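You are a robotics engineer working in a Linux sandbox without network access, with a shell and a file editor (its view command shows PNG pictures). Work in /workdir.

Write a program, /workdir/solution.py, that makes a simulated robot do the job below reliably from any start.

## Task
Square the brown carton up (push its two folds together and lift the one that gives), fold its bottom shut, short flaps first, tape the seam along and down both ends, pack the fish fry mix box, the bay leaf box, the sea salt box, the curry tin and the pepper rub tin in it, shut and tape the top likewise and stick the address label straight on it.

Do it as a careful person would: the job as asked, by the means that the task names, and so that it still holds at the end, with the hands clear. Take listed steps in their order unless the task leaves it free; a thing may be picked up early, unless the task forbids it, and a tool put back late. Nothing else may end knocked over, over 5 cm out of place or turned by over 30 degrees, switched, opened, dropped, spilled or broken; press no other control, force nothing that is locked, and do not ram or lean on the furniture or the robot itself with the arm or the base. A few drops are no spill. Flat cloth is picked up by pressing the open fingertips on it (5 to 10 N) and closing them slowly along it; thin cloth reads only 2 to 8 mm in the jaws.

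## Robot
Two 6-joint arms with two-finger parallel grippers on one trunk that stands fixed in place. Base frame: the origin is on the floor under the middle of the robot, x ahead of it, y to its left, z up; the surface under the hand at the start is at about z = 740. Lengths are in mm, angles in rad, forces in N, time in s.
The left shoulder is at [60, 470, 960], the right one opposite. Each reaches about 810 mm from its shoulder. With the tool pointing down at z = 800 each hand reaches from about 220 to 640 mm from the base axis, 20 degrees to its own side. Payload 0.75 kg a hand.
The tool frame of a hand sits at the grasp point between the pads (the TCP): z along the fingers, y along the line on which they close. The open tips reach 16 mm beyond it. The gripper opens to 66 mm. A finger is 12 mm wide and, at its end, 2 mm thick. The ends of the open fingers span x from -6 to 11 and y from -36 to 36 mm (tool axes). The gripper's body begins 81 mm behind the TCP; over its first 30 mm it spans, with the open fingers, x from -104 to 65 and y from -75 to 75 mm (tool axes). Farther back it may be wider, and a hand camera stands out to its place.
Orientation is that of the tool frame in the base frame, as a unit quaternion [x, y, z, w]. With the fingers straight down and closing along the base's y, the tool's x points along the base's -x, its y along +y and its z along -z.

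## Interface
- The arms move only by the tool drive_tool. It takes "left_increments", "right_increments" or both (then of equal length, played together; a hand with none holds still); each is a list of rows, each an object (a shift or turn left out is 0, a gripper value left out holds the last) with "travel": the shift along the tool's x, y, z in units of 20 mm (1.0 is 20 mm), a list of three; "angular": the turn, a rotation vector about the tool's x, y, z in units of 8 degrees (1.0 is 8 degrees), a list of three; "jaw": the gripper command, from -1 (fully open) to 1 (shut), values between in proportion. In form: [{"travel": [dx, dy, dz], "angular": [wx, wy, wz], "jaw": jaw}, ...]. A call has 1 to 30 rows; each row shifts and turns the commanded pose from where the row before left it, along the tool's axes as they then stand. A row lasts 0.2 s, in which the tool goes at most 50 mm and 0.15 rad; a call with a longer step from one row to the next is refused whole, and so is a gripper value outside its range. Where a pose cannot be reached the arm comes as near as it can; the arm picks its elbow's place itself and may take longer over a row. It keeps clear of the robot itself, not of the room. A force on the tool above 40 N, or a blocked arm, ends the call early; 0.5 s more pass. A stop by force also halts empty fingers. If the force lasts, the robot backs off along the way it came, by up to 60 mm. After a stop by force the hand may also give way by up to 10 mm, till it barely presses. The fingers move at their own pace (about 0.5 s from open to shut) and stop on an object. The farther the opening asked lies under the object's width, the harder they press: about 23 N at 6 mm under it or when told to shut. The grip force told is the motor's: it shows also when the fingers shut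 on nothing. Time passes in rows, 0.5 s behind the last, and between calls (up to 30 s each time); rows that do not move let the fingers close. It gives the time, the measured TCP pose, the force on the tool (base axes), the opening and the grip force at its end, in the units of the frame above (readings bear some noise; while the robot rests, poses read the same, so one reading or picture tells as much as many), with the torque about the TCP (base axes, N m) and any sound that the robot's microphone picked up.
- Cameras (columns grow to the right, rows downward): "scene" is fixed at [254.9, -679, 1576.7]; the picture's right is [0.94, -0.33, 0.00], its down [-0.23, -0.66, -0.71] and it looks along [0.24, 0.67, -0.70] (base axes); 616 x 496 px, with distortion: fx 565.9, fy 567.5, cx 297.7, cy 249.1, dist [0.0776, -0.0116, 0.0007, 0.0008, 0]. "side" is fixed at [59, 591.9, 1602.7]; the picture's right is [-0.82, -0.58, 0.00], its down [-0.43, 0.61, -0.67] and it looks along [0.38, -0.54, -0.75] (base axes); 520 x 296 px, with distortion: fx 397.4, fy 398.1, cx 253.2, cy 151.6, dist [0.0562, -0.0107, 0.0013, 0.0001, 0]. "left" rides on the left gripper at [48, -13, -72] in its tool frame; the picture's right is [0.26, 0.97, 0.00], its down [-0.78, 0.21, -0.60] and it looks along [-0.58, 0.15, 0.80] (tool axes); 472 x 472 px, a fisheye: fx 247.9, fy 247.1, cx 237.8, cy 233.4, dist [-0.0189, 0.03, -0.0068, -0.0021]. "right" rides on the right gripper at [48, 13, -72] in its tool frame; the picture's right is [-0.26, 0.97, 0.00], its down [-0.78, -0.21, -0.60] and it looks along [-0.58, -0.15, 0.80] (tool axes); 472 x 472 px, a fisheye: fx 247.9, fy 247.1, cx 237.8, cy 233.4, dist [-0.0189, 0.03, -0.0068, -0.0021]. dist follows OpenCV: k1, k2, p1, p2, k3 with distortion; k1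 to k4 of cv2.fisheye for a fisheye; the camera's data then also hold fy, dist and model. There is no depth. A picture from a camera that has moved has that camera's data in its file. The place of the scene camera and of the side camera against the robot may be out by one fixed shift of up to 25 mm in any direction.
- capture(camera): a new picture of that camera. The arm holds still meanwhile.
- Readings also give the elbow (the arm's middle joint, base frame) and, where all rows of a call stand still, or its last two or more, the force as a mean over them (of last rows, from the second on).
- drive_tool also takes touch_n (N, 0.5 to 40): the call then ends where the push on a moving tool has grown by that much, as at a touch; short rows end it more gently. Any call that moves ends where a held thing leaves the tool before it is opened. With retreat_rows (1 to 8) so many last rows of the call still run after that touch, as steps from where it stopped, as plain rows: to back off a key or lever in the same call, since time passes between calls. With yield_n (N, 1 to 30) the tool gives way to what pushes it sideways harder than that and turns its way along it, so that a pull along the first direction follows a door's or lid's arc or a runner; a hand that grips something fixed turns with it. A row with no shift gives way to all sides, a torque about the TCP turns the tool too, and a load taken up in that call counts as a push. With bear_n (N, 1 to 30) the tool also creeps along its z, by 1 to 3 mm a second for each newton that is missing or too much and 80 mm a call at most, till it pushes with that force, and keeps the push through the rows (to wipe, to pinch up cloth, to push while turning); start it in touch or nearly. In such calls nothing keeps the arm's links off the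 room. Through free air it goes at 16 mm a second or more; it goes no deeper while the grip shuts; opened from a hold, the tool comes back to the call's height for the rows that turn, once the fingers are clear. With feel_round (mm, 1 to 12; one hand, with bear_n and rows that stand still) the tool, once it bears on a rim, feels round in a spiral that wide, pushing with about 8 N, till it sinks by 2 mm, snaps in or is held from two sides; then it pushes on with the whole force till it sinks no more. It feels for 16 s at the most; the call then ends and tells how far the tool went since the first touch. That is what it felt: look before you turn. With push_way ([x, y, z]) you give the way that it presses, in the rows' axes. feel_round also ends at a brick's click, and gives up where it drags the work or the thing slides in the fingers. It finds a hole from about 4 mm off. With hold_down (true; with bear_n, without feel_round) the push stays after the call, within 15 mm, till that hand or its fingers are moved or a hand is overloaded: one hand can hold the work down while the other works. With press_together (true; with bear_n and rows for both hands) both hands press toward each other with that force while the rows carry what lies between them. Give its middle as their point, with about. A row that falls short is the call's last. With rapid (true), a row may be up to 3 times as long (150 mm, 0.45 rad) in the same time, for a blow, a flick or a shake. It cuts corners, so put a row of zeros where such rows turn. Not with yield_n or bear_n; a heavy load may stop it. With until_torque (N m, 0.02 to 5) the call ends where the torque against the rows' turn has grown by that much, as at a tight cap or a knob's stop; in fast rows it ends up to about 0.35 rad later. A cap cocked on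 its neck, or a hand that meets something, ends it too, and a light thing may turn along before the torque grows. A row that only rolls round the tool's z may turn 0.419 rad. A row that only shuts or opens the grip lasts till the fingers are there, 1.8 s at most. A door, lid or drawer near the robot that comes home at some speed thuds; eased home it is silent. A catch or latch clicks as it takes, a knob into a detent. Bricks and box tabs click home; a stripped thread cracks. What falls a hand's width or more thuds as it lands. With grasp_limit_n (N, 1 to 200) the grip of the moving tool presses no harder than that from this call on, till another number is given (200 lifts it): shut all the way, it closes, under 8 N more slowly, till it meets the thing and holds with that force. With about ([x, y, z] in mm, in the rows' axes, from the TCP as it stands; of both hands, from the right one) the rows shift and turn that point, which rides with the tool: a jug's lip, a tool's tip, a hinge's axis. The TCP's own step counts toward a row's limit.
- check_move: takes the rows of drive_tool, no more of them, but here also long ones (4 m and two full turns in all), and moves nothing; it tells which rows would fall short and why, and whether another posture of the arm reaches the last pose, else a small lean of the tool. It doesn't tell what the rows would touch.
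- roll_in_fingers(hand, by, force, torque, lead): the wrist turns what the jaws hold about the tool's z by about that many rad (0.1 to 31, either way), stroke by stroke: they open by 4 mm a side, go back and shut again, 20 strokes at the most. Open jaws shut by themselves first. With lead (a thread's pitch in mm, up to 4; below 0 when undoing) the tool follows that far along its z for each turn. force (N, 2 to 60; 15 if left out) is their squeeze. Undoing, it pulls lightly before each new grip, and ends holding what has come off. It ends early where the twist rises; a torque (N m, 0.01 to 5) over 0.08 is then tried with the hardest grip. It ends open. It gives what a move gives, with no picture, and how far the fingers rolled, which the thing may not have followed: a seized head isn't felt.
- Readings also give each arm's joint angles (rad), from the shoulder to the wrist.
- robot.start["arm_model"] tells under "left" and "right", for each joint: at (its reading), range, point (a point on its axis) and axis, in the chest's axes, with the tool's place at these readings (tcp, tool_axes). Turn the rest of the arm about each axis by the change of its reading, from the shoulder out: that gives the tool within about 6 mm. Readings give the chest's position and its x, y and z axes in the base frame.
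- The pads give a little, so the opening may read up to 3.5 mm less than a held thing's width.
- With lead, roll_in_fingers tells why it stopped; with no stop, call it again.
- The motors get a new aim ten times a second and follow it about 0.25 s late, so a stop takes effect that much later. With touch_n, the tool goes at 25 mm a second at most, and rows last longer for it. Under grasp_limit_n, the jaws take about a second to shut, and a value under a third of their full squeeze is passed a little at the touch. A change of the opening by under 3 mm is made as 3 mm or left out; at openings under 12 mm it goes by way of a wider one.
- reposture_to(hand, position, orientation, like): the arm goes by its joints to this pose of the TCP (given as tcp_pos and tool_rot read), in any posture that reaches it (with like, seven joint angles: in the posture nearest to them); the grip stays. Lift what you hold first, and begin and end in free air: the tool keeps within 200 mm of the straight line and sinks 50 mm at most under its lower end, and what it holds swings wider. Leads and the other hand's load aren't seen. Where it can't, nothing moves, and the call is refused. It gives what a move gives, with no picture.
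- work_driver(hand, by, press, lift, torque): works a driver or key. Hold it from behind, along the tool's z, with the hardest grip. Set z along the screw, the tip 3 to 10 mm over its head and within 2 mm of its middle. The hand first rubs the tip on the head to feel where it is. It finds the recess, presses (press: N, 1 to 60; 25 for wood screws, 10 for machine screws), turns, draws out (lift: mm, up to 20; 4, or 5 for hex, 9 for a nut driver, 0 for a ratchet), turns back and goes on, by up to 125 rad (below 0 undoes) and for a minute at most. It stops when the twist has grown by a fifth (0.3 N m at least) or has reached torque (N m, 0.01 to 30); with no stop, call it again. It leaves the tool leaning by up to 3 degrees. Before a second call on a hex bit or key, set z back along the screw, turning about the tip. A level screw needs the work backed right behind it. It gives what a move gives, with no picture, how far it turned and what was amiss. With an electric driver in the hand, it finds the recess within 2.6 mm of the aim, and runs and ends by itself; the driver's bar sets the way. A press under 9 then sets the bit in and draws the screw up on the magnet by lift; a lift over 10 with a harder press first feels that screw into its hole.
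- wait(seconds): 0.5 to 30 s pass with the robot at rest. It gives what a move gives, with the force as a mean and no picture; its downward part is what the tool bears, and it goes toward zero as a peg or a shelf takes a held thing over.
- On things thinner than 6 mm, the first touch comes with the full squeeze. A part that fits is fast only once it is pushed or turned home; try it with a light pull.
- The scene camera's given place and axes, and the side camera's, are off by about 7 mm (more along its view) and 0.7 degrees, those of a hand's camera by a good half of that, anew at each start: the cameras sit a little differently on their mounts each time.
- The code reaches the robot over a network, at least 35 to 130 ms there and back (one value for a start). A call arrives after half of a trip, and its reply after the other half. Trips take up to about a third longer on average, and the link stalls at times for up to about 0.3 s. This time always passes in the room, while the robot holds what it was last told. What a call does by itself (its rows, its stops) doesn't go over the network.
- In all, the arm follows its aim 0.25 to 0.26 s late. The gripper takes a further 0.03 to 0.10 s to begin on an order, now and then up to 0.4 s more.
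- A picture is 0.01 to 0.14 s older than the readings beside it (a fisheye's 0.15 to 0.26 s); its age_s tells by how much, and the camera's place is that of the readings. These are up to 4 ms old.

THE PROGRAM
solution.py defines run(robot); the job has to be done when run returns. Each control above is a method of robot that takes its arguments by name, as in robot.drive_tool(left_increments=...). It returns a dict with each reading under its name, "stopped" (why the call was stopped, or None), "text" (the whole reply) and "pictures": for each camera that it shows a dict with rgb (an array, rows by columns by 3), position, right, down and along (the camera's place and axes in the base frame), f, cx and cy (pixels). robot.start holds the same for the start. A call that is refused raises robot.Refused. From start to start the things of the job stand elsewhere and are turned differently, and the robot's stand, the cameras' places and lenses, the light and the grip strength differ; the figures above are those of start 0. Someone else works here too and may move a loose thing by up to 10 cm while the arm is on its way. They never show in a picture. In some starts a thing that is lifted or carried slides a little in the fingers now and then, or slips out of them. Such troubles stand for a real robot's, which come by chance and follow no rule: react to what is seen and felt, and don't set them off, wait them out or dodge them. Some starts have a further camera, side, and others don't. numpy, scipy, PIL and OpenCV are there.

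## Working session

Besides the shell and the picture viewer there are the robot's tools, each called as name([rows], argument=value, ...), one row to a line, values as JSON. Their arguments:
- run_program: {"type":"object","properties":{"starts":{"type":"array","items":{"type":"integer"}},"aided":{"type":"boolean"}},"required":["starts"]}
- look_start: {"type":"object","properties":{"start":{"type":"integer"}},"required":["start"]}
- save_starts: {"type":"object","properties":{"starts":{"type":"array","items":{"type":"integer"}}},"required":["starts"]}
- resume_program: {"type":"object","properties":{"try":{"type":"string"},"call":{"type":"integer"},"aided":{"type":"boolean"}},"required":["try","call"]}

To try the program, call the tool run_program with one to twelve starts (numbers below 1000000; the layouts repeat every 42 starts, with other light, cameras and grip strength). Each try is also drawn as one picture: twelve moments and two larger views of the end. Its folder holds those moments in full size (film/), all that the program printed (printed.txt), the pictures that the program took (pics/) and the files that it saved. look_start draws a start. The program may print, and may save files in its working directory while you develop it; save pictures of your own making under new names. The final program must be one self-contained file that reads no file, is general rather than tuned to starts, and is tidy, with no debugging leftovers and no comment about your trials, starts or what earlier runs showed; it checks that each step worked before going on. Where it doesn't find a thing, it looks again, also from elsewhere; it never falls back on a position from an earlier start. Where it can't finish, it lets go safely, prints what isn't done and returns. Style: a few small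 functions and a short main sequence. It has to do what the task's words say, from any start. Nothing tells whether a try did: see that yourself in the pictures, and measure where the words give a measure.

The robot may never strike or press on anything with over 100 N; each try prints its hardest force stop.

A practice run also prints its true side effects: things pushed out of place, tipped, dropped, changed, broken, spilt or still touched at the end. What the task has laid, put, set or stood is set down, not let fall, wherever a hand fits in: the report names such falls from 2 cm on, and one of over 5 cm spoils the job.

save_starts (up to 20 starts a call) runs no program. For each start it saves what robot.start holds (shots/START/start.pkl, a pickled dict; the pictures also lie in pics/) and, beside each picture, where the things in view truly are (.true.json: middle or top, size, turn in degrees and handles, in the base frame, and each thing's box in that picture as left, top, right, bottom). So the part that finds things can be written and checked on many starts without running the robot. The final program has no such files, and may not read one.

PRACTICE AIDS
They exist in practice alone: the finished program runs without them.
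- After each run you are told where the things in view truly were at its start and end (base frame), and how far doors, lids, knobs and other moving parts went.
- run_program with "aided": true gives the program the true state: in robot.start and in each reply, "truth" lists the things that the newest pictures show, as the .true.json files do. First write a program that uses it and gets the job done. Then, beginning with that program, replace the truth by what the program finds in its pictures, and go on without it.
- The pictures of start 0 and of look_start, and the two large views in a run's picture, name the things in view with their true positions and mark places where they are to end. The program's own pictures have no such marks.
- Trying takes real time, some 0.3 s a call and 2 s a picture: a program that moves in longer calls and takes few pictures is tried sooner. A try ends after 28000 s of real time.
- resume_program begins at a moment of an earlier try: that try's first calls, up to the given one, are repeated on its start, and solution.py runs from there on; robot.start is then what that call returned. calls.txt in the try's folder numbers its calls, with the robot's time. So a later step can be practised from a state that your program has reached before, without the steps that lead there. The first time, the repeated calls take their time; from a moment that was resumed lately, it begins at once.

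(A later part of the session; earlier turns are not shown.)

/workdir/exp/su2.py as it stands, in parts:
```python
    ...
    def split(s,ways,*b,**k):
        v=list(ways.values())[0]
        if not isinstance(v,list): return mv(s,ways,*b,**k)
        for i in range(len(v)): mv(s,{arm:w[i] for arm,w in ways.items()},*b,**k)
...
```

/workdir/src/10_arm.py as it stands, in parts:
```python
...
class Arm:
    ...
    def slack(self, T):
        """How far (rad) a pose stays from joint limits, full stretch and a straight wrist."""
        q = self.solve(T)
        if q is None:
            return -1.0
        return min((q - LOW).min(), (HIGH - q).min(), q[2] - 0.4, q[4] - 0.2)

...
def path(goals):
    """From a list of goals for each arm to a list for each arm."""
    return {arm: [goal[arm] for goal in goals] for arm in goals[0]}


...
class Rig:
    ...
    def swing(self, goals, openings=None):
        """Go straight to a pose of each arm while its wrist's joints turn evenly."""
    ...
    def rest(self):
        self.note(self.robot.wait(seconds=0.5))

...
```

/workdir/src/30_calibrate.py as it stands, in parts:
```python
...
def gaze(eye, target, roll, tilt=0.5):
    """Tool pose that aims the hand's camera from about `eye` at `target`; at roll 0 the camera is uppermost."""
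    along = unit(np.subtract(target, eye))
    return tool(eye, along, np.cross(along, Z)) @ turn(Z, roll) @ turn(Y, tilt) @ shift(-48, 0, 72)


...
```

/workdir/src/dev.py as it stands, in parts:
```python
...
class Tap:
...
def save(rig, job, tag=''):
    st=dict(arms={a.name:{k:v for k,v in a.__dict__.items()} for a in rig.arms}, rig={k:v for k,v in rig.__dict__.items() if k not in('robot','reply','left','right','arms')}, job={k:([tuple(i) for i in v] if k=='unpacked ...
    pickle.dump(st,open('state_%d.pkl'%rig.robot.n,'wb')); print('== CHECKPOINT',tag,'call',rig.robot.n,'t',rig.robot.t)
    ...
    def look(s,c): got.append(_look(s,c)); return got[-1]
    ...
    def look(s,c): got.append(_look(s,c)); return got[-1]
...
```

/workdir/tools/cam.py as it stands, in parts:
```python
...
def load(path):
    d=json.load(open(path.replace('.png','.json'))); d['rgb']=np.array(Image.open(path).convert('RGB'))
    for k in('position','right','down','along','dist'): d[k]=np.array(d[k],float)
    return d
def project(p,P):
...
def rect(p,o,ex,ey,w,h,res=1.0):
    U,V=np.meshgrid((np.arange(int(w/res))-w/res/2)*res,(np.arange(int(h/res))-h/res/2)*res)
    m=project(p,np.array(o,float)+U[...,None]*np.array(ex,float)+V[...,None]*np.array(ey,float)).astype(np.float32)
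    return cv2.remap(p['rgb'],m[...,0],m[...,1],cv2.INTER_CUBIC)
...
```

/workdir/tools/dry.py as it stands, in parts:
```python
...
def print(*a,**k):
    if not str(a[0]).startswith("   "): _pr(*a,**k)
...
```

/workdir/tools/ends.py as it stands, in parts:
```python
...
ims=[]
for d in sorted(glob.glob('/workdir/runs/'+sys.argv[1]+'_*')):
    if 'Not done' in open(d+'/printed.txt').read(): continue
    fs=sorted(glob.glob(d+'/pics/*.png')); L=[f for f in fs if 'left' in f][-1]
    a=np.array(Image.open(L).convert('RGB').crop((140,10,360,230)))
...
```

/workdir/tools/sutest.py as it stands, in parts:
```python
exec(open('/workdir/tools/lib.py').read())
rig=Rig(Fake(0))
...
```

```bash
cd /workdir && grep -n "BOTTOM_UP\s*[,=]\|TOP_UP\s*[,=]" src/*.py | head -3 | cut -c1-200; cat > tools/seams.py <<'EOF'
# seams.py RUN : per start, the best picture of the taped bottom, the far end wall and the top
import glob,sys,numpy as np,cv2
from PIL import Image
sys.path.insert(0,'/workdir/tools')
from cam import load,project
def frame(x,y,z):
    a=np.radians(144); return np.array([x,y,z]),np.array([np.cos(a),np.sin(a),0]),np.array([-np.sin(a),np.cos(a),0])
def crop(p,pts,size=200):
    uv=project(p,pts); c=(uv.min(0)+uv.max(0))/2; r=max(np.ptp(uv,axis=0))*0.62
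    return np.array(Image.fromarray(p['rgb']).crop(tuple(int(v) for v in (*(c-r),*(c+r)))).resize((size,size),Image.LANCZOS))
def orange(p,pts):
    uv=project(p,pts); h,w=p['rgb'].shape[:2]
    if (uv<0).any() or (uv[:,0]>=w).any() or (uv[:,1]>=h).any(): return 0
    hsv=cv2.cvtColor(p['rgb'],cv2.COLOR_RGB2HSV)[uv[:,1].astype(int),uv[:,0].astype(int)]
    return ((hsv[:,0]>10)&(hsv[:,0]<28)&(hsv[:,1]>150)&(hsv[:,2]>60)).mean()
rows=[]
for d in sorted(glob.glob('/workdir/runs/'+sys.argv[1]+'_*')):
    fs=sorted(glob.glob(d+'/pics/*.png')); P=[load(f) for f in fs]; n=len(P); tiles=[]
    o,ex,ey=frame(385,-142,float(sys.argv[2]) if len(sys.argv)>2 else 927)
    lane=np.array([o+ex*a+ey*b for a in range(-100,101,10) for b in (-10,0,10)])
    best=max(P[int(n*.15):int(n*.5)],key=lambda p:orange(p,lane))
    tiles.append(crop(best,np.array([o+ex*a+ey*b+[0,0,c] for a in(-124,124) for b in(-89,89) for c in (0,-70)])))
    o,ex,ey=frame(385,-118,792)
    for s in (-1,1):
        wall=np.array([o+s*ex*124+ey*b+[0,0,c] for b in(-10,0,10) for c in range(-40,41,8)])
        def score(p):
            v=p['position']-wall.mean(0); return orange(p,wall)*max(0,s*ex@v/np.linalg.norm(v))*p['f']/np.linalg.norm(v)
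        best=max(P[int(n*.84):],key=score)
        tiles.append(crop(best,np.array([o+s*ex*124+ey*b+[0,0,c] for b in(-89,89) for c in(-52,70)])))
    im=(255*(np.hstack(tiles)/255.)**0.7).astype(np.uint8); cv2.putText(im,d.split('start')[1],(2,16),0,0.6,(0,0,255),2); rows.append(im)
while len(rows)%2: rows.append(0*rows[0])
Image.fromarray(np.vstack([np.hstack(rows[k:k+2]) for k in range(0,len(rows),2)])).save('/workdir/v/seams.png')
EOF
python3 tools/seams.py 111
```

```text
src/35_find.py:5:BOTTOM_UP, TOP_UP, TRAY = TABLE + 135.5, TABLE + 52.5, TABLE + 12
```

```bash
cd /workdir && sed -i 's/else 927)/else 928)/' tools/seams.py && python3 tools/seams.py 111
```

```text
(no output)
```

View /workdir/v/seams.png

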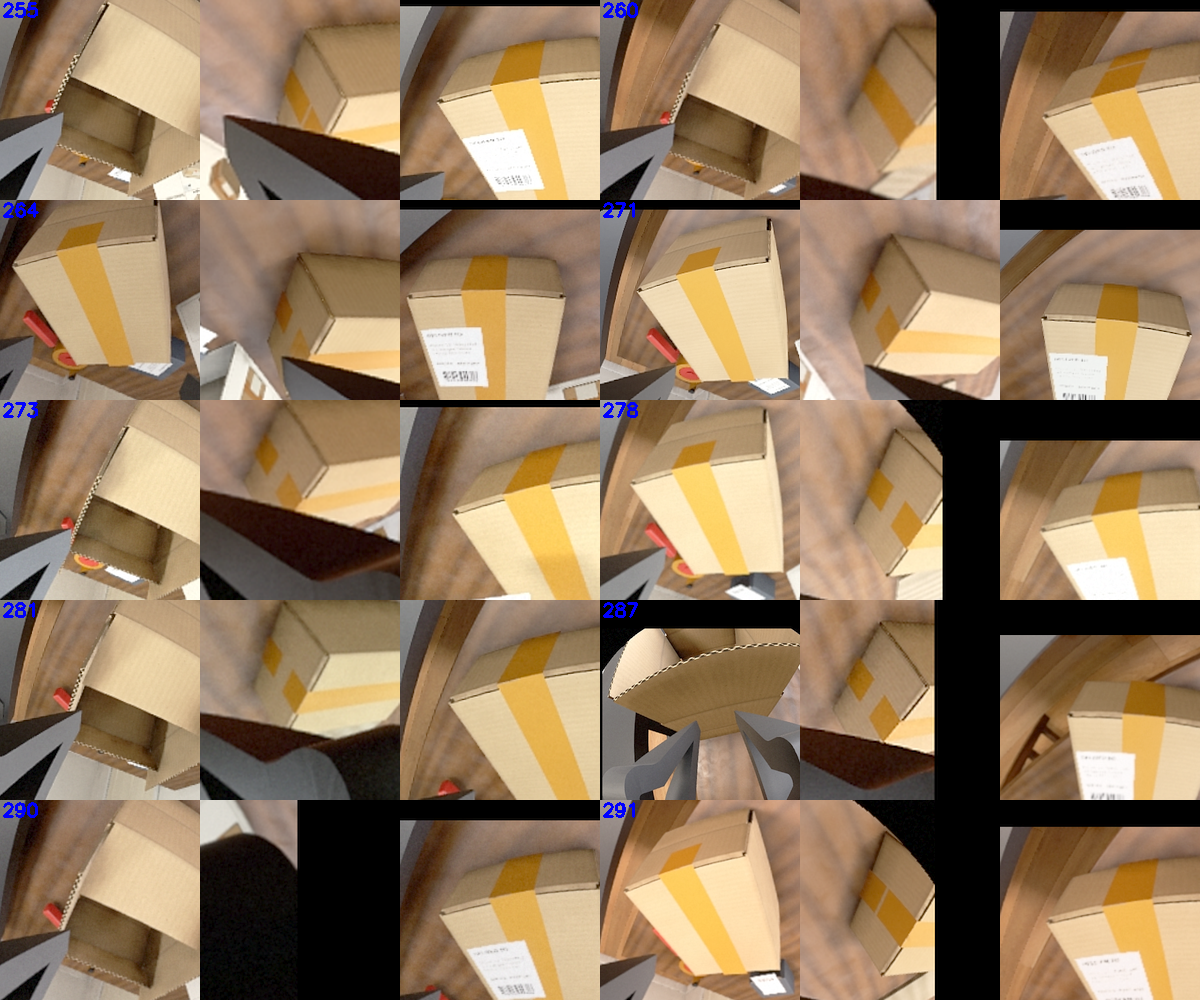

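```bash
cd /workdir && cat > /tmp/wall.py <<'EOF'
import glob,sys,numpy as np,cv2
from PIL import Image
sys.path.insert(0,'/workdir/tools')
from cam import load,project,rect
exec(open('/workdir/tools/seams.py').read().split('rows=[]')[0].split('from cam import load,project')[1])
ims=[]
for d in sorted(glob.glob('/workdir/runs/'+sys.argv[1]+'_*')):
    fs=sorted(glob.glob(d+'/pics/*.png')); fs=fs[int(len(fs)*.84):]; P=[load(f) for f in fs]
    o,ex,ey=frame(385,-118,792); s=-1
    wall=np.array([o+s*ex*124+ey*b+[0,0,c] for b in(-10,0,10) for c in range(-40,41,8)])
    def score(p):
        v=p['position']-wall.mean(0); return orange(p,wall)*max(0,s*ex@v/np.linalg.norm(v))*p['f']/np.linalg.norm(v)
    k=int(np.argmax([score(p) for p in P])); p=P[k]
    im=rect(p,o-ex*124,-ey,[0,0,-1],200,170,0.625)
    im=(255*(im/255.)**0.6).astype(np.uint8)
    cv2.putText(im,d.split('start')[1]+' '+fs[k].split('/')[-1][:-4],(2,16),0,0.5,(0,0,255),1); ims.append(im)
while len(ims)%4: ims.append(0*ims[0])
Image.fromarray(np.vstack([np.hstack(ims[k:k+4]) for k in range(0,len(ims),4)])).save('/workdir/v/wall.png')
EOF
cp /tmp/wall.py tools/wall.py; python3 tools/wall.py 111
```

```text
(no output)
```

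View /workdir/v/wall.png

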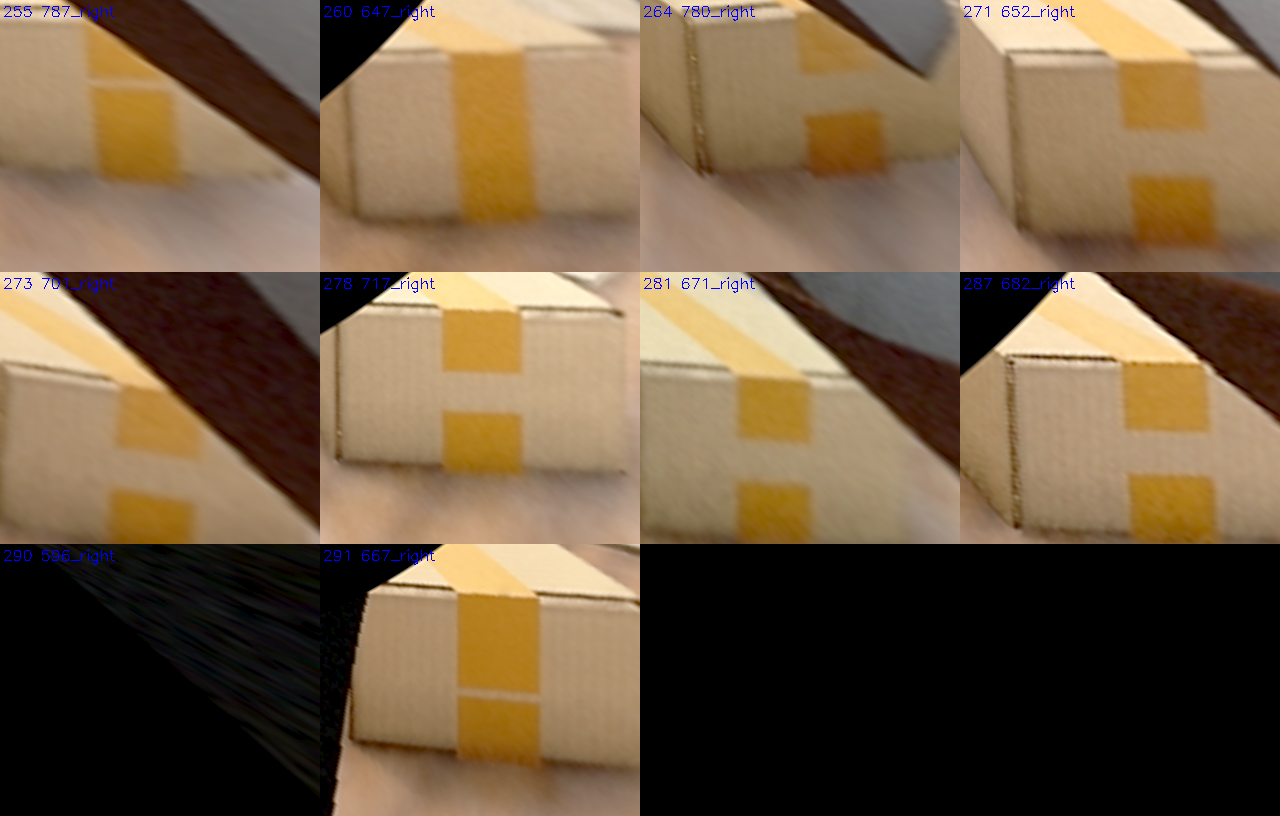

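```bash
cd /workdir && cat tools/tape.py | cut -c1-260; cat > /tmp/sheet.py <<'EOF'
import glob,sys,numpy as np,cv2
from PIL import Image
sys.path.insert(0,'/workdir/tools')
from cam import load,project,rect
# pictures with most white area
res=[]
for f in glob.glob('/workdir/runs/111_*/pics/*.png')[::3]:
    a=np.array(Image.open(f).convert('RGB')); hsv=cv2.cvtColor(a,cv2.COLOR_RGB2HSV)
    w=((hsv[...,1]<45)&(hsv[...,2]>170)); e=cv2.Canny(a,80,160)>0
    res.append(((cv2.blur(w*1.0,(15,15))>0.35)*e).sum())
    res[-1]=(res[-1],f)
res.sort(reverse=True)
print(res[:6])
Image.fromarray(np.hstack([np.array(Image.open(f).convert('RGB').resize((640,640),Image.LANCZOS)) for _,f in res[:2]])).save('/workdir/v/sheet.png')
EOF
python3 /tmp/sheet.py
```

```text
# tape.py run a b : true roller in true box frame per call
import sys
exec(open('/workdir/tools/lib.py').read())
d='/workdir/runs/'+sys.argv[1]; a,b=int(sys.argv[2]),int(sys.argv[3])
st=pickle.load(open(max(glob.glob(d+'/state_*.pkl'),key=lambda f:int(f.split('_')[-1][:-4])),'rb')); off=st['offset']
arm=object.__new__(Arm); arm.__dict__.update(st['arms']['right']); S=[{k:v for k,v in s.items() if k!='views'} for s in records(d)]
dev=open('/workdir/src/dev.py').read(); exec(dev[dev.index('def true_box'):dev.index('def keep(rig')])
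class B: pass
rig=B(); rig.robot=B(); rig.right=arm; rips=0
for n,name,r in pickle.load(open(d+'/log.pkl','rb')):
    if a<=n<=b and name=='drive_tool':
        rig.robot.now={t['name']:{k:(np.add(v,off) if k in('centre','pivot','handles','top') and len(v) else v) for k,v in t.items()} for t in r.get('truth',[])}
        arm.update(r); H=[s['found'] for s in S if s['tag']=='held tape gun' and s['n']<=n]; box=[s['found'] for s in S if s['tag']=='box' and s['n']<=n and s['found'] is not None][-1]
        if not H: continue
        H=H[-1]; Ht=true_hold(rig,H); Bt=true_box(rig,box); G=inv(Bt)@arm.pose@inv(Ht); rips+=str(r.get('heard')).count('rip')
        print(n,'bel',apply(inv(box)@arm.pose@inv(H),ROLLER).round().astype(int),'true',apply(G,ROLLER).round().astype(int),'pitch %.0f'%(np.arctan2(-G[2,0],-G[0,0])/DEG),'roll %.0f yaw %.0f'%(G[2,2]/DEG,G[0,2]/DEG),'F',(box[:3,:3].T@arm.force).round().astype(
[(np.int64(6579), '/workdir/runs/111_start260/pics/000_scene.png'), (np.int64(6470), '/workdir/runs/111_start278/pics/179_right.png'), (np.int64(6469), '/workdir/runs/111_start287/pics/183_right.png'), (np.int64(6434), '/workdir/runs/111_start264/pics/891_right.png'), (np.int64(6393), '/workdir/runs/111_start287/pics/688_right.png'), (np.int64(6321), '/workdir/runs/111_start264/pics/000_scene.png')]
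```

```bash
cd /workdir && python3 -c "
from PIL import Image
import numpy as np
fs=['runs/111_start260/pics/000_scene.png','runs/111_start278/pics/179_right.png']
print([Image.open(f).size for f in fs])
"; ls v | grep -i "sheet\|board" ; sed -n 1,200p src/dev.py | cut -c1-200 | head -130
```

```text
[(616, 496), (472, 472)]
sheet.png

def wrap(angle, period=2 * np.pi):
    return (angle + period / 2) % period - period / 2


# ---- DEV HARNESS
import pickle, base64, time, traceback
np.set_printoptions(precision=1, suppress=True, linewidth=200)
class Tap:
    def __init__(s, robot, n0=0, offset=np.zeros(3)):
        s.offset=offset; s.r=robot; s.n=n0; s.start=robot.start; s.Refused=robot.Refused; s.truth={}; s.t=robot.start.get('time_s'); s.keep(robot.start); s.log=[]
    def keep(s, rep):
        s.now={t['name']:{k:(np.round(np.add(v,s.offset),1).tolist() if k in('centre','pivot','handles','top') and len(v) else v) for k,v in t.items()} for t in rep.get('truth',[])}
        s.truth.update(s.now); s.t=rep.get('time_s',s.t)
    def __getattr__(s, name):
        def f(**kw):
            rep=getattr(s.r,name)(**kw); s.n+=1; s.keep(rep)
            s.log.append((s.n,name,{k:v for k,v in rep.items() if k not in('pictures','text')}))
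            if rep.get('stopped') and 'as was asked' not in rep['stopped']: print('  [%d] STOPPED'%s.n, rep['stopped'][:75])
            extra=[l for l in rep.get('text','').split('\n') if l and not l.startswith(('time_s','left_','right_','chest','taken','left joints','right joints','stopped','stops so far')+(() if globals(
            if extra: print('  [%d]'%s.n, ' | '.join(extra)[:260])
            return rep
        return f
def save(rig, job, tag=''):
    st=dict(arms={a.name:{k:v for k,v in a.__dict__.items()} for a in rig.arms}, rig={k:v for k,v in rig.__dict__.items() if k not in('robot','reply','left','right','arms')}, job={k:([tuple(i) for i i
    pickle.dump(st,open('state_%d.pkl'%rig.robot.n,'wb')); print('== CHECKPOINT',tag,'call',rig.robot.n,'t',rig.robot.t)
def Bag(): return SimpleNamespace(gun_places=[], unpacked=list(ITEMS), places={})
_play=Rig.play; SLACK={}
def _p(s,aims,*a,**k):
    import sys
    f=sys._getframe(1)
    while f.f_code.co_name in('move','swing','settle','grip','lift','go'): f=f.f_back
    for arm,way in aims.items():
        key=f.f_code.co_name+arm.name[0].upper(); v=(round(float(min(arm.slack(T) for T in way)),2),s.robot.n); SLACK[key]=min(v,SLACK.get(key,v))
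    return _play(s,aims,*a,**k)
Rig.play=_p
def boot(robot):
    if STATE is None: return Rig(Tap(robot)), (Job() if 'Job' in globals() else Bag())
    st=pickle.loads(base64.b64decode(STATE)); tap=Tap(robot,CALL0,st['offset']); tap.truth={**st['truth'],**tap.truth}
    rig=object.__new__(Rig); rig.robot=tap; rig.reply=robot.start; rig.sounds=[]
    for n in('left','right'):
        a=object.__new__(Arm); a.shut=False; a.__dict__.update(st['arms'][n]); setattr(rig,n,a)
    rig.arms=(rig.left,rig.right); rig.__dict__.update(st['rig']); job=Job() if 'Job' in globals() else Bag(); job.__dict__.update(st['job'])
    N={i.name:i for i in ITEMS}; job.unpacked=[N[i[0]] for i in job.unpacked]; job.places={N[i[0]]:T for i,T in job.places.items()}
    return rig, job
def true_place(rig,name):
    t=rig.robot.truth[name]; return placed(*t['centre'][:2],t['yaw']*DEG)
def tell(rig,tag=''):
    T=rig.robot.now; c=T.get('brown carton',{})
    ab=lambda n:''.join(w[0] for w in n.split()[2:]).upper()
    print('[%d] %s'%(rig.robot.n,tag),'C',c.get('centre'),c.get('yaw'),c.get('tilt'),' '.join('%s=%d'%(ab(n),t['now']) for n,t in sorted(T.items()) if 'now' in t and n.startswith('brown') and abs(t['n
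          '| L',rig.left.pose[:3,3].round().astype(int),rig.left.force.round().astype(int),round(rig.left.opening),'R',rig.right.pose[:3,3].round().astype(int),rig.right.force.round().astype(int),roun
def snap(rig,*cams):
    return [rig.robot.capture(camera=c) for c in (cams or ('scene',))]
def run(robot):
    import contextlib
    with open('out.txt','w',1) as f, contextlib.redirect_stdout(f):
        rig,job=boot(robot); RIG.append(rig)
        try: experiment(rig,job)
        except Exception: flaps(rig,'FAILED'); print('\n'.join(l for l in traceback.format_exc().split('\n')[3:] if not l.startswith('    ')).replace('File "','').replace('solution.py",','')[-600:])
        save(rig,job,'end'); import resource; print('   rss',resource.getrusage(0).ru_maxrss//1000,'cpu',round(time.process_time())); print('min slack',{k:v for k,v in SLACK.items() if v[0]<0.15})
    pickle.dump(rig.robot.log,open('log.pkl','wb'))
def flaps(rig,t=''):
    T=rig.robot.now; c=T.get('brown carton',{})
    ab=lambda n:''.join(w[0] for w in n.split()[2:]).upper()
    print(rig.robot.n,t,'C',c.get('centre'),c.get('yaw'),c.get('tilt'),' '.join('%s=%.0f'%(ab(n),v['now']) for n,v in sorted(T.items()) if 'now' in v and n.startswith('brown') and abs(v['now'])>=1 and
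def track(rig,box,fn,goals,t='',**kw):
    w=path(goals); print('    slack',[round(float(min(a.slack(T) for T in w[a])),2) for a in w],end=' ')
    rig.move(w,**kw); flaps(rig,t)
def true_box(rig,guess):
    T=rig.robot.now; up='bottom' if guess[2,3]>830 else 'top'; P={}; A=[]; c=[]
    for w in('front','back','left','right'):
        t=T.get('brown carton %s %s flap'%(w,up))
        if t:
            p=np.array(t['pivot'],float); P[w]=p; long=w in('front','back'); a=unit(np.array(t['axis'])*(1,1,0)); n=np.cross(Z,a); n*=np.sign(n@(p-guess[:3,3]))
            c.append(p-n*(87 if long else 122))
            a=a if long else n
            A+=[a*np.sign(a@guess[:3,0])]*(100 if long else 1)
    if not A: return guess
    m=np.mean(c,0)
    for u,v in(('left','right'),('front','back')):
        if u in P and v in P: m=(P[u]+P[v])/2
    a=np.mean(A,0); return placed(m[0],m[1],np.arctan2(a[1],a[0]),guess[2,3])
def true_hold(rig,H):
    """tool pose in the gun frame, from truth"""
    g=rig.robot.now.get('red tape gun'); R=rig.right
    if not g: return H
    Ge=R.pose@inv(H); c=apply(inv(Ge),g['centre']); h=apply(inv(Ge),g['handles'][0])
    a,b=unit([94.2,16.6,0]),unit(c-h); Q=rot(unit(np.cross(a,b)+1e-9)*np.arccos(np.clip(a@b,-1,1)))
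    return inv(pose(c-Q@(29*Z),Q))@H
def keep(rig,tag,views,**more):
    with open('shots.pkls','ab') as f: pickle.dump(dict(tag=tag,n=rig.robot.n,views=[{k:x for k,x in v.__dict__.items() if k not in('tones','colours')} for v in views],truth=dict(rig.robot.now),**more
_look0=Rig.look
def _l(s,arm):
    v=_look0(s,arm); v.opening=arm.opening; return v
Rig.look=_l
_sight=sight_item
def sight_item(views,item,around):
    QUAL.clear(); T=_sight(views,item,around); rig=RIG[0]; t=rig.robot.truth.get(item.name); keep(rig,'sight',views,item=tuple(item),others={tuple(k):v for k,v in around.items()},found=T,true=t)
    if t and (T is None or np.linalg.norm(T[:2,3]-t['centre'][:2])>15): print('! sight',rig.robot.n,item.name,T is not None and fmt(T),t['centre'],QUAL)
    return T
def fmt(T): return '(%.0f %.0f %.0f)'%(T[0,3],T[1,3],yaw_of(T)/DEG)
_cal=calibrate
def calibrate(rig,flat):
    F=_cal(rig,flat); t=rig.robot.truth.get('brown carton')
    if t: rig.robot.offset=np.r_[apply(F,(-85,0,0))[:2]-t['centre'][:2],0]; print('offset',rig.robot.offset,'yaw',round(yaw_of(F)/DEG-t['yaw'],1),'first guess off',(flat-F)[:2,3])
    return F
def true_item(rig,i):
    t=rig.robot.truth[i.name]; return placed(*t['centre'][:2],t['yaw']*DEG,t['centre'][2]-i.size[2]/2)
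def packed(rig,box):
    print('   packed',[(i.name[:4],apply(inv(box),t['centre']).round().astype(int).tolist(),round(wrap(t['yaw']*DEG-yaw_of(box),np.pi)/DEG),t['tilt']) for i in ITEMS for t in[rig.robot.now.get(i.name)
RIG=[]; QUAL=[]
_match=match
def match(*a,**k):
    r=_match(*a,**k); QUAL.append(round(float(r[1]),2)); return r
_lying=lying
def lying(views,shape,guess,*a):
    rig=RIG[0]; QUAL.clear(); T=_lying(views,shape,guess,*a); name=shape.name[4:]; t=rig.robot.now.get({'tape gun':'red tape gun'}.get(name,name)); B=None
    if name=='box' and rig.robot.now: B=true_box(rig,guess)
    elif t: B=placed(*t['centre'][:2],t['yaw']*DEG)
    keep(rig,name,views,guess=guess,found=T,true=B)
    text='%s %s->%s q%s'%(name,fmt(guess),T is not None and fmt(T),QUAL)+(' err %s'%np.r_[(T-B)[:2,3],wrap(yaw_of(T)-yaw_of(B),np.pi)/DEG*(name[-3:]!='tin')].round().astype(int) if T is not None and B
    if name=='box':
        flaps(rig,text)
        if T is not None and guess[2,3]<830 and abs(yaw_of(T)/DEG-106)<12: packed(rig,T)
    else: print(rig.robot.n,text)
    return T
_held=held
def held(rig,arm,shape,hold,spread):
    _look=Rig.look; got=[]
```

View /workdir/v/sheet.png

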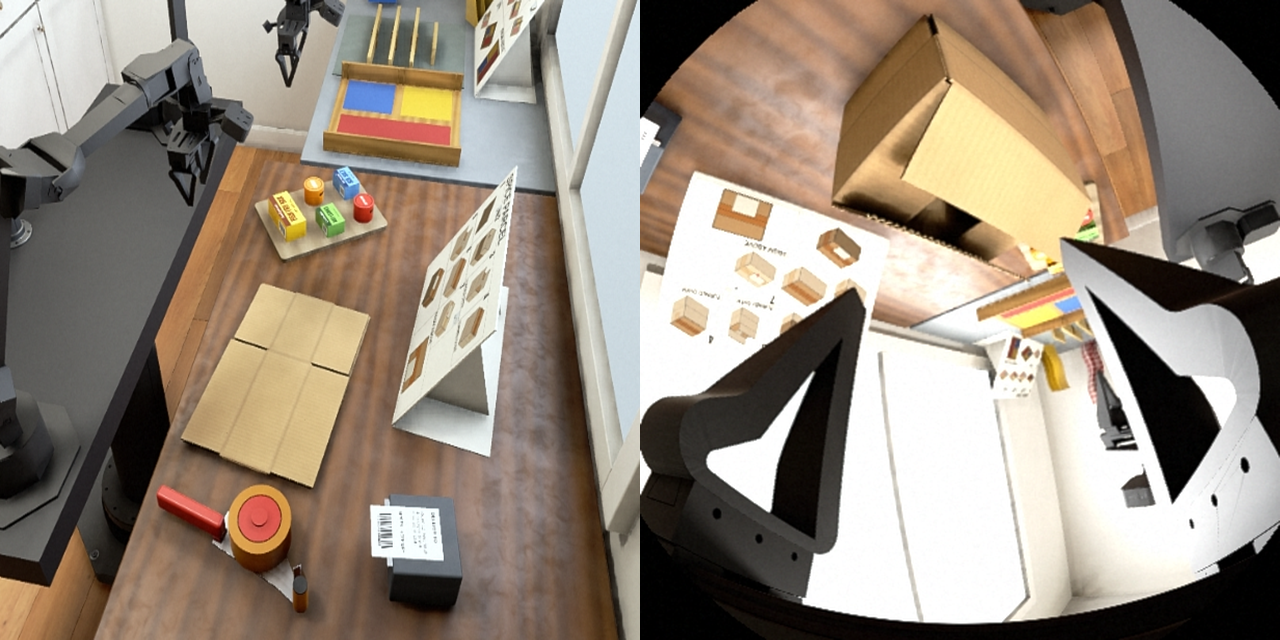

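```bash
cd /workdir && cat src/00_geometry.py src/10_arm.py; sed -n 1,72p src/35_find.py; cat exp/all.py; cat tools/build.py
```

```text
"""Set up, pack, tape and label a carton with two arms."""
import re
from collections import namedtuple
from contextlib import suppress
from copy import copy
from itertools import product, takewhile
from types import SimpleNamespace

import cv2
import numpy as np
from scipy.optimize import least_squares
from scipy.spatial.transform import Rotation

X, Y, Z = np.eye(3)
DEG = np.pi / 180
TABLE = 740.0


class Failed(Exception):
    """A step did not work."""


# ---------------------------------------------------------------- geometry

def unit(v):
    return np.asarray(v, float) / np.linalg.norm(v)


def rot(vector):
    return cv2.Rodrigues(np.array(vector, float))[0]


def rotvec(R):
    return Rotation.from_matrix(R[:3, :3]).as_rotvec()


def pose(p=(0, 0, 0), R=np.eye(3)):
    T = np.eye(4)
    T[:3, :3], T[:3, 3] = R, p
    return T


def shift(x=0.0, y=0.0, z=0.0):
    return pose((x, y, z))


def turn(axis, angle, about=(0, 0, 0)):
    R = rot(np.asarray(axis, float) * angle)
    return pose(about - R @ about, R)


def inv(T):
    return pose(-T[:3, :3].T @ T[:3, 3], T[:3, :3].T)


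def apply(T, points):
    return np.asarray(points, float) @ T[:3, :3].T + T[:3, 3]


def placed(x, y, yaw, z=TABLE):
    return pose((x, y, z), rot(Z * yaw))


def yaw_of(T):
    return np.arctan2(T[1, 0], T[0, 0])


def tool(p, along, closing, point=(0, 0, 0)):
    """Tool pose with the fingers `along`, closing along `closing` and the tool's `point` at p."""
    z = unit(along)
    y = unit(closing - z * (z @ closing))
    R = np.column_stack([np.cross(y, z), y, z])
    return pose(p - R @ point, R)


def between(A, B, t):
    R = A[:3, :3] @ rot(rotvec(inv(A) @ B) * t)
    return pose(A[:3, 3] + t * (B - A)[:3, 3], R)


def gap(A, B):
    """Distance and angle between two poses."""
    return np.linalg.norm((A - B)[:3, 3]), np.linalg.norm(rotvec(inv(A) @ B))


def near(A, B, distance, degrees):
    return bool(np.all(np.less(gap(A, B), (distance, degrees * DEG))))


def skew(v):
    return np.array([[0, -v[2], v[1]], [v[2], 0, -v[0]], [-v[1], v[0], 0]])


# ---------------------------------------------------------------- arms

LOW = np.array([-3.054, -1.815, 0.035, -3.054, -1.833, -3.054])
HIGH = np.array([3.054, 1.222, 3.107, 3.054, 2.199, 3.054])
UPPER_ARM, ELBOW_SET, FOREARM, HAND = np.hypot(60, 300), np.arctan2(60, 300), 300.0, 199.7
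REST = np.array([0.6, 0.4, 1.6, 0.0, 1.2, 0.0])
STIFFNESS = np.array([72, 130, 200, 41, 60, 20]) * 1000.0
# Spread of the calibration terms: joint zeros, joint scales, droop, base shift and tilt, camera shift and tilt.
SPREAD = np.r_[np.array([0.6, 0.6, 0.6, 2, 2, 2]) * DEG, [0.5 * DEG] * 6, [0.2 * DEG] * 4,
               [3.0] * 3, [0.3 * DEG] * 3, 2.5, 2.5, 6.0, [0.4 * DEG] * 3]


class Arm:
    """One arm: kinematics, its calibration and the pose that it was last told."""

    def __init__(self, name, side, reply):
        self.name, self.side = name, side
        self.shoulder = np.array([60.0, 470.0 * side, 960.0])
        self.terms = np.zeros(len(SPREAD))
        self.update(reply)
        self.aim, self.shut = self.read, False

    def update(self, reply):
        def value(key):
            return np.array(reply[f"{self.name}_{key}"], float)
        self.read = pose(value("tcp_pos"), Rotation.from_quat(value("tool_rot")).as_matrix())
        self.q = np.delete(value("joint angles"), 2)
        self.force, self.opening = value("contact_force"), float(value("opening"))

    def chain(self, q):
        """Tool pose, and a point and the axis of each joint."""
        R, points, axes = np.eye(3), [self.shoulder], []
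        links = ((0, 0, 0), (60, 0, 300), (0, 0, FOREARM), (0, 0, 0), (0, 0, 0), (0, 0, HAND))
        roll = -self.side * Z
        for angle, axis, link in zip(q, (roll, Y, Y, roll, Y, roll), links):
            axes.append(R @ axis)
            R = R @ rot(axis * angle)
            points.append(points[-1] + R @ link)
        return pose(points[-1], R), np.array(points[:-1]), np.array(axes)

    def solve(self, T):
        """Joint angles for a tool pose, or None beyond the arm's reach."""
        w = T[:3, 3] - HAND * T[:3, 2] - self.shoulder
        c = (w @ w - UPPER_ARM ** 2 - FOREARM ** 2) / (2 * UPPER_ARM * FOREARM)
        if abs(c) > 1:
            return None
        yaw, bend = np.arctan2(w[1], w[0]), np.arccos(c)
        lean = np.arctan2(np.hypot(w[0], w[1]), w[2]) - np.arctan2(FOREARM * np.sin(bend), UPPER_ARM + FOREARM * c)
        M = (rot(Z * yaw) @ rot(Y * (lean + bend))).T @ T[:3, :3]
        return np.array([-self.side * yaw, lean - ELBOW_SET, bend + ELBOW_SET,
                         -self.side * np.arctan2(M[1, 2], M[0, 2]), np.arccos(np.clip(M[2, 2], -1, 1)),
                         -self.side * np.arctan2(M[2, 1], -M[2, 0])])

    def joints(self, T):
        q = self.solve(T)
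        if q is None:
            raise Failed(f"the {self.name} arm cannot reach {np.round(T[:3, 3])}")
        return q

    def slack(self, T):
        """How far (rad) a pose stays from joint limits, full stretch and a straight wrist."""
        q = self.solve(T)
        if q is None:
            return -1.0
        return min((q - LOW).min(), (HIGH - q).min(), q[2] - 0.4, q[4] - 0.2)

    def midway(self, first, last, t):
        """Tool pose part t of the way between two sets of joint angles, drawn onto the straight line."""
        q = first + t * (last - first)
        target = between(self.chain(first)[0], self.chain(last)[0], t)[:3, 3]
        for _ in range(3):
            T, points, axes = self.chain(q)
            J = np.cross(axes[:3], T[:3, 3] - points[:3])
            q[:3] += np.linalg.solve(J @ J.T + 60 ** 2 * np.eye(3), J @ (target - T[:3, 3]))
            q[2] = max(q[2], min(first[2], last[2], 0.6))
        return self.chain(q)[0]

    def basis(self, q):
        """Effect of each calibration term on the tool (shift at the TCP, turn), without the camera's terms."""
        T, points, axes = self.chain(q)
        J = np.vstack([np.cross(axes, T[:3, 3] - points).T, axes.T])
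        masses = ((0.8, 0.3 * points[1] + 0.7 * points[2], 2), (0.75, (points[2] + points[3]) / 2, 4),
                  (0.85, apply(T, (-8, 0, -115)), 6))
        load = np.array([sum(np.cross(p - points[j], -0.00981 * m * Z) @ axes[j] for m, p, n in masses if j < n)
                         for j in range(6)])
        base = np.block([[np.eye(3), -skew(T[:3, 3] - self.shoulder)], [np.zeros((3, 3)), np.eye(3)]])
        return np.hstack([J, J * (q - REST), (J * load)[:, 1:5], base])

    def corrected(self, read, q):
        """True tool pose for a pose that the motors read."""
        error = self.basis(q) @ self.terms[:-6]
        return pose(read[:3, 3] + error[:3], rot(error[3:]) @ read[:3, :3])

    def as_read(self, T):
        """Pose that the motors read when the tool truly is at T."""
        read = T
        for _ in range(2):
            error = self.basis(self.joints(read)) @ self.terms[:-6]
            read = pose(T[:3, 3] - error[:3], rot(-error[3:]) @ T[:3, :3])
        return read

    def pressing(self, T, force, at=None):
        """Goal at which the soft joints make the tool, held back at T, push with `force` (at a point, or its TCP)."""
        q = self.solve(T)
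        if q is None:
            return T
        _, points, axes = self.chain(q)
        bend = np.cross(axes, (T[:3, 3] if at is None else at) - points) @ force / STIFFNESS
        return pose(T[:3, 3] + bend @ np.cross(axes, T[:3, 3] - points), rot(bend @ axes) @ T[:3, :3])

    @property
    def pose(self):
        return self.corrected(self.read, self.q)

    @property
    def holding(self):
        return self.shut and self.opening > 10

    @property
    def goal(self):
        """True pose that belongs to the commanded one."""
        return self.corrected(self.aim, self.q)


def path(goals):
    """From a list of goals for each arm to a list for each arm."""
    return {arm: [goal[arm] for goal in goals] for arm in goals[0]}


def jaw_for(opening):
    return float(np.clip(1 - opening / 33.0, -1, 1))


class Rig:
    """The robot: moves in true poses of the base frame, and takes pictures."""

    def __init__(self, robot):
        self.robot, self.reply, self.sounds = robot, robot.start, []
        self.left, self.right = Arm("left", 1, robot.start), Arm("right", -1, robot.start)
        self.arms = (self.left, self.right)

    def note(self, reply):
        self.reply = reply
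        self.sounds += re.findall("[a-z]+", str(reply.get("heard") or ""))
        for arm in self.arms:
            arm.update(reply)
        return reply["stopped"]

    def send(self, aims, openings, options):
        rows = {}
        for arm, way in aims.items():
            steps = [inv(A) @ B for A, B in zip([arm.aim] + way, way)]
            rows[arm.name + "_increments"] = part = [
                {"travel": list(step[:3, 3] / 20), "angular": list(rotvec(step) / (8 * DEG))} for step in steps]
            if arm in openings:
                part[0]["jaw"] = jaw_for(openings[arm])
        try:
            reply = self.robot.drive_tool(**rows, **options)
        except self.robot.Refused as refusal:
            raise Failed(str(refusal))
        for arm, way in aims.items():
            arm.aim, arm.shut = way[-1], openings[arm] == 0 if arm in openings else arm.shut
        return self.note(reply)

    def play(self, aims, openings=None, **options):
        """Send one commanded pose per row for each arm in `aims`. Returns whether a touch ended it.
        It goes on where card has only slipped out from between open fingers."""
        while all(aims.values()):
            stopped, done = self.send({arm: way[:30] for arm, way in aims.items()}, openings or {}, options), 30
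            told = {arm: arm.aim for arm in self.arms}
            if stopped or "out of reach" in self.reply["text"]:
                for arm in self.arms if stopped else aims:
                    arm.aim = arm.read
                if stopped and "as was asked" in stopped:
                    return True
                if not stopped or "left the tool" not in stopped or getattr(self, re.search("left|right", stopped)[0]).shut:
                    raise Failed(stopped or "a pose is out of reach")
                done = int(re.search(r"\d+", stopped)[0])
                told.update({arm: way[done - 1] for arm, way in aims.items()})
                self.play({arm: [between(arm.aim, T, t) for t in (0.5, 1)] for arm, T in told.items()})
            aims = {arm: way[done:] for arm, way in aims.items()}
        return False

    def move(self, ways, speed=150, openings=None, **options):
        """Go straight through the waypoints of each arm (equally many), at `speed` mm/s at most."""
        ways = {arm: [arm.aim] + [arm.as_read(T) for T in (way if isinstance(way, list) else [way])]
                for arm, way in ways.items()}
        aims = {arm: [] for arm in ways}
        for k in range(1, len(next(iter(ways.values())))):
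            gaps = np.max([gap(way[k - 1], way[k]) for way in ways.values()], axis=0)
            count = int(np.ceil(max(gaps[0] / (0.2 * speed), gaps[1] / min(0.14, speed / 900), 1e-3)))
            for arm, way in ways.items():
                aims[arm] += [between(way[k - 1], way[k], (i + 1) / count) for i in range(count)]
        return self.play(aims, openings, **options)

    def swing(self, goals, openings=None):
        """Go straight to a pose of each arm while its wrist's joints turn evenly."""
        ends = {arm: (arm.joints(arm.aim), arm.joints(arm.as_read(T))) for arm, T in goals.items()}
        count = 2
        while count < 200:
            aims = {arm: [arm.midway(a, b, t) for t in np.linspace(0, 1, count + 1)] for arm, (a, b) in ends.items()}
            worst = np.max([gap(A, B) for way in aims.values() for A, B in zip(way, way[1:])], axis=0)
            need = max(worst[0] / 42, worst[1] / 0.14)
            if need <= 1:
                return self.play({arm: way[1:] for arm, way in aims.items()}, openings)
            count = int(count * need) + 1
        raise Failed("an arm finds no smooth way")

    def settle(self, goals, within=1.2):
        """Take out what friction and droop leave between the tools and their goals."""
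        for _ in range(4):
            aims = {}
            for arm, T in goals.items():
                off, angle = gap(arm.pose, T)
                if off > 26:
                    raise Failed(f"the {arm.name} hand is held back")
                if off > within or angle > 0.8 * DEG:
                    step = inv(arm.pose) @ T
                    aims[arm] = [arm.aim @ between(np.eye(4), step, min(0.9, 0.12 / angle))]
            if not aims:
                return
            self.play(aims)

    def lift(self, height, *arms, **options):
        self.move({arm: shift(z=height) @ arm.goal for arm in arms}, **options)

    def grip(self, openings, **options):
        return self.play({arm: [arm.aim] * 3 for arm in openings}, openings, **options)

    def rest(self):
        self.note(self.robot.wait(seconds=0.5))

    def look(self, arm):
        return View(self.robot.capture(camera=arm.name)["pictures"][arm.name], arm)

    def back_off(self):
        """Set down what a hand holds, and take the hands back and up."""
        for arm in self.arms:
            with suppress(Failed):
                if arm.holding:
                    self.lift(TABLE + 20 - arm.goal[2, 3], arm, speed=25, touch_n=8)
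            with suppress(Failed):
                self.grip({arm: 66} if arm.holding else {arm: arm.opening + 1})
                way = [shift(z=z) @ arm.goal @ shift(z=-40) for z in np.linspace(0, max(1040 - arm.goal[2, 3], 0), 6)]
                self.move({arm: list(takewhile(lambda T: arm.slack(T) > 0, way))}, 100)


# ---------------------------------------------------------------- finding things

BOTTOM_UP, TOP_UP, TRAY = TABLE + 135.5, TABLE + 52.5, TABLE + 12
OPEN, CREASED, FOLDED, SHUT = (0, 0, 0, 0), (38, 38, 0, 0), (87, 87, 48, 48), (90, 90, 90, 90)
FLAT = Shape([Face(np.array([0, 0, 10.0]), 205 * X, 134 * Y, CARD)], "the flat carton", 0.5)
GUN = Shape(drum((33, 10, 30), 54, 48, ORANGE) + block((-90, -16.5, 29), (127, 22, 22), RED)
            + [Face(np.array([33, 10, 55.5]), 36.5 * X, 36.5 * Y, RED, True)], "the tape gun", 0.62)


def on_flap(hinge, out, angle, radius):
    """Point on a flap's outer face, and its normal, when it is folded in by `angle`."""
    normal = out * np.cos(angle) + Z * np.sin(angle)
    return hinge + radius * (Z * np.cos(angle) - out * np.sin(angle)) + 2 * normal, normal


def box_shape(box, angles, part=None):
    """Four walls down to the table and their flaps (left, right, near, far), folded in by `angles`."""
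    walls, flaps, foot = [], [], TABLE - box[2, 3]
    for out, angle in zip((X, -X, Y, -Y), angles):
        along, (half, width, hinge) = np.cross(Z, out), (124, 89, 46.5) if out[0] else (89, 124, 50.5)
        middle, normal = on_flap((half - 2) * out + hinge * Z, out, angle * DEG, 42.5)
        walls.append(Face(half * out + (hinge + foot) / 2 * Z, width * along, (hinge - foot) / 2 * Z, CARD))
        flaps.append(Face(middle, (width - 3) * along, 42.5 * np.cross(normal, along), CARD))
    return Shape(walls + flaps, "the box", 0.3, part)


def views_from(rig, goals):
    """Pictures by the open hands from those of the goals that they can reach."""
    goals = {arm: T for arm, T in goals.items() if arm.slack(T) > 0.1}
    if goals:
        rig.swing(goals, {arm: 66 for arm in goals})
        rig.rest()
    return {arm: rig.look(arm) for arm in goals}


def looks(rig, target, arms):
    """Pictures of a place by the given hands, each time from elsewhere."""
    def vantage(arm, back, aside, up):
        poses = [gaze(target + (-back - k, (aside - k) * arm.side, up), target, np.pi, 0.17) for k in (0, 50, 100, 150)]
        return max(poses, key=lambda T: arm.slack(T) > 0.1)

    for offsets in (100, 250, 290), (170, 220, 330), (60, 150, 400):
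        views = views_from(rig, {arm: vantage(arm, *offsets) for arm in arms})
        if views:
            yield list(views.values())


def lying(views, shape, guess, leeway=1.0):
    """The place of a thing on its level, also if it has been moved from the guess, or None."""
    fits = [match(views, shape, guess, (far, far, 0, 0, 0, askew * shape.turned))
            for far, askew in ((12, 6), (20, 55), (55, 18))]
    place, quality = max(fits, key=lambda fit: fit[1] - 0.08 * gap(fit[0], guess)[1])
    return place if quality > leeway * shape.least and gap(place, guess)[0] < 160 else None


def find(rig, shape, guess, arms):
    """Look till a thing is seen where it was expected, or has been seen from two places."""
    earlier = []
    for views in looks(rig, guess[:3, 3], arms):
        place = lying(earlier + views, shape, guess)
        if place is not None and (earlier or near(place, guess, 6, 2.5)):
            return place
        earlier, guess = ([], guess) if place is None else (views, place)
    raise Failed(f"{shape.name} is not found")


def find_box(rig, guess, flaps, arms=None):
    return find(rig, box_shape(guess, flaps), guess, arms or rig.arms)


def experiment(rig,job):
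    steps(rig,job,0,99)
#!/usr/bin/env python3
# build.py [exp/file.py [run_dir call]]  -> solution.py  (no args: final program)
import sys,glob,base64
src=''.join(open(f).read() for f in sorted(glob.glob('/workdir/src/[0-9]*.py')))
if len(sys.argv)>1:
    st='None';c=0
    if len(sys.argv)>2:
        c=int(sys.argv[3]); st=repr(base64.b64encode(open(f'/workdir/runs/{sys.argv[2]}/state_{c}.pkl','rb').read()).decode())
    src+=open('/workdir/src/dev.py').read()+f'\nSTATE={st}\nCALL0={c}\n'+open(sys.argv[1]).read()
else:
    src=''.join(l for l in src.splitlines(True) if not l.lstrip().startswith('print("   '))
compile(src,'s','exec'); open('/workdir/solution.py','w').write(src)
```

```bash
cd /workdir && grep -n "def gaze" -A12 src/*.py | cut -d- -f3- ; grep -n "def steps" -A22 src/dev.py | cut -c1-200; cat > exp/sheet.py <<'EOF'
def experiment(rig,job):
    for arm,pos,tgt in ((rig.right,(560,-150,1000),(790,-80,900)),(rig.right,(600,-150,900),(760,-130,830)),(rig.right,(620,-150,1020),(800,-150,950))):
        best=max((gaze(np.array(pos,float),np.array(tgt,float),r,0.17) for r in (0,np.pi)),key=arm.slack)
        print(arm.slack(best),best[:3,3])
        if arm.slack(best)>0.05 and best[0,3]<700:
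            rig.swing({arm:best}); rig.rest(); rig.look(arm)
EOF
python3 tools/build.py exp/sheet.py
```

```text
src/30_calibrate.py:95:def gaze(eye, target, roll, tilt=0.5):
    """Tool pose that aims the hand's camera from about `eye` at `target`; at roll 0 the camera is uppermost."""
    along = unit(np.subtract(target, eye))
    return tool(eye, along, np.cross(along, Z)) @ turn(Z, roll) @ turn(Y, tilt) @ shift(-48, 0, 72)


def calibration_poses(arm, target):
    """Varied poses, high over the table, from which the hand's camera sees the whole flat carton."""
    poses = []
    for x, y, z, roll in ((380, 200, 1130, 0), (330, 330, 1030, -50), (470, 260, 1050, -80), (430, 150, 1150, -130),
                          (300, 220, 1060, 40), (400, 310, 1000, 80), (470, 210, 1100, 120), (340, 150, 1130, 150),
                          (420, 250, 1020, 20), (300, 290, 1120, -20)):
        eye = np.array([x, arm.side * y + 0.5 * target[1], z])
136:def steps(rig,job,first,last):
137-    for k,(name,step) in list(enumerate(STEPS))[first:last+1]:
138-        if not attempt(rig,job,name,step): raise Failed(name)
139-        save(rig,job,'%d %s'%(k,name))
140-_back=Rig.back_off
141-def _b(s):
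142-    import sys
143-    tb=traceback.extract_tb(sys.exc_info()[2]); flaps(s,'! in '+'>'.join(f.name for f in tb[1:] if f.name not in('_p','play','move'))); snap(s); _back(s)
144-Rig.back_off=_b
145-_still=check_still
146-def check_still(rig,shape,place,arms):
147-    _look=Rig.look; got=[]
148-    def look(s,c): got.append(_look(s,c)); return got[-1]
149-    Rig.look=look
150-    try: _still(rig,shape,place,arms)
151-    finally: Rig.look=_look; keep(rig,'still '+shape.name[4:],got,guess=place)
152-def trace_taping():
153-    _go=Taping.go
154-    def go(s,*p,**k):
155-        n=s.rig.sounds.count('rip'); _go(s,*p,**k); rig=s.rig; Ht=true_hold(rig,s.hold); G=inv(s.lane)@s.arm.pose@inv(Ht); q=p[-1]; c=rig.robot.now.get('brown carton',{})
156-        print(rig.robot.n,np.round(q[:3]).astype(int),'F%d'%(np.abs(q[3]).max() if len(q)>3 else 0),'true',apply(G,ROLLER).round().astype(int),'rot',(rotvec(s.hold@inv(Ht))/DEG).round().astype(int
157-    Taping.go=go
```

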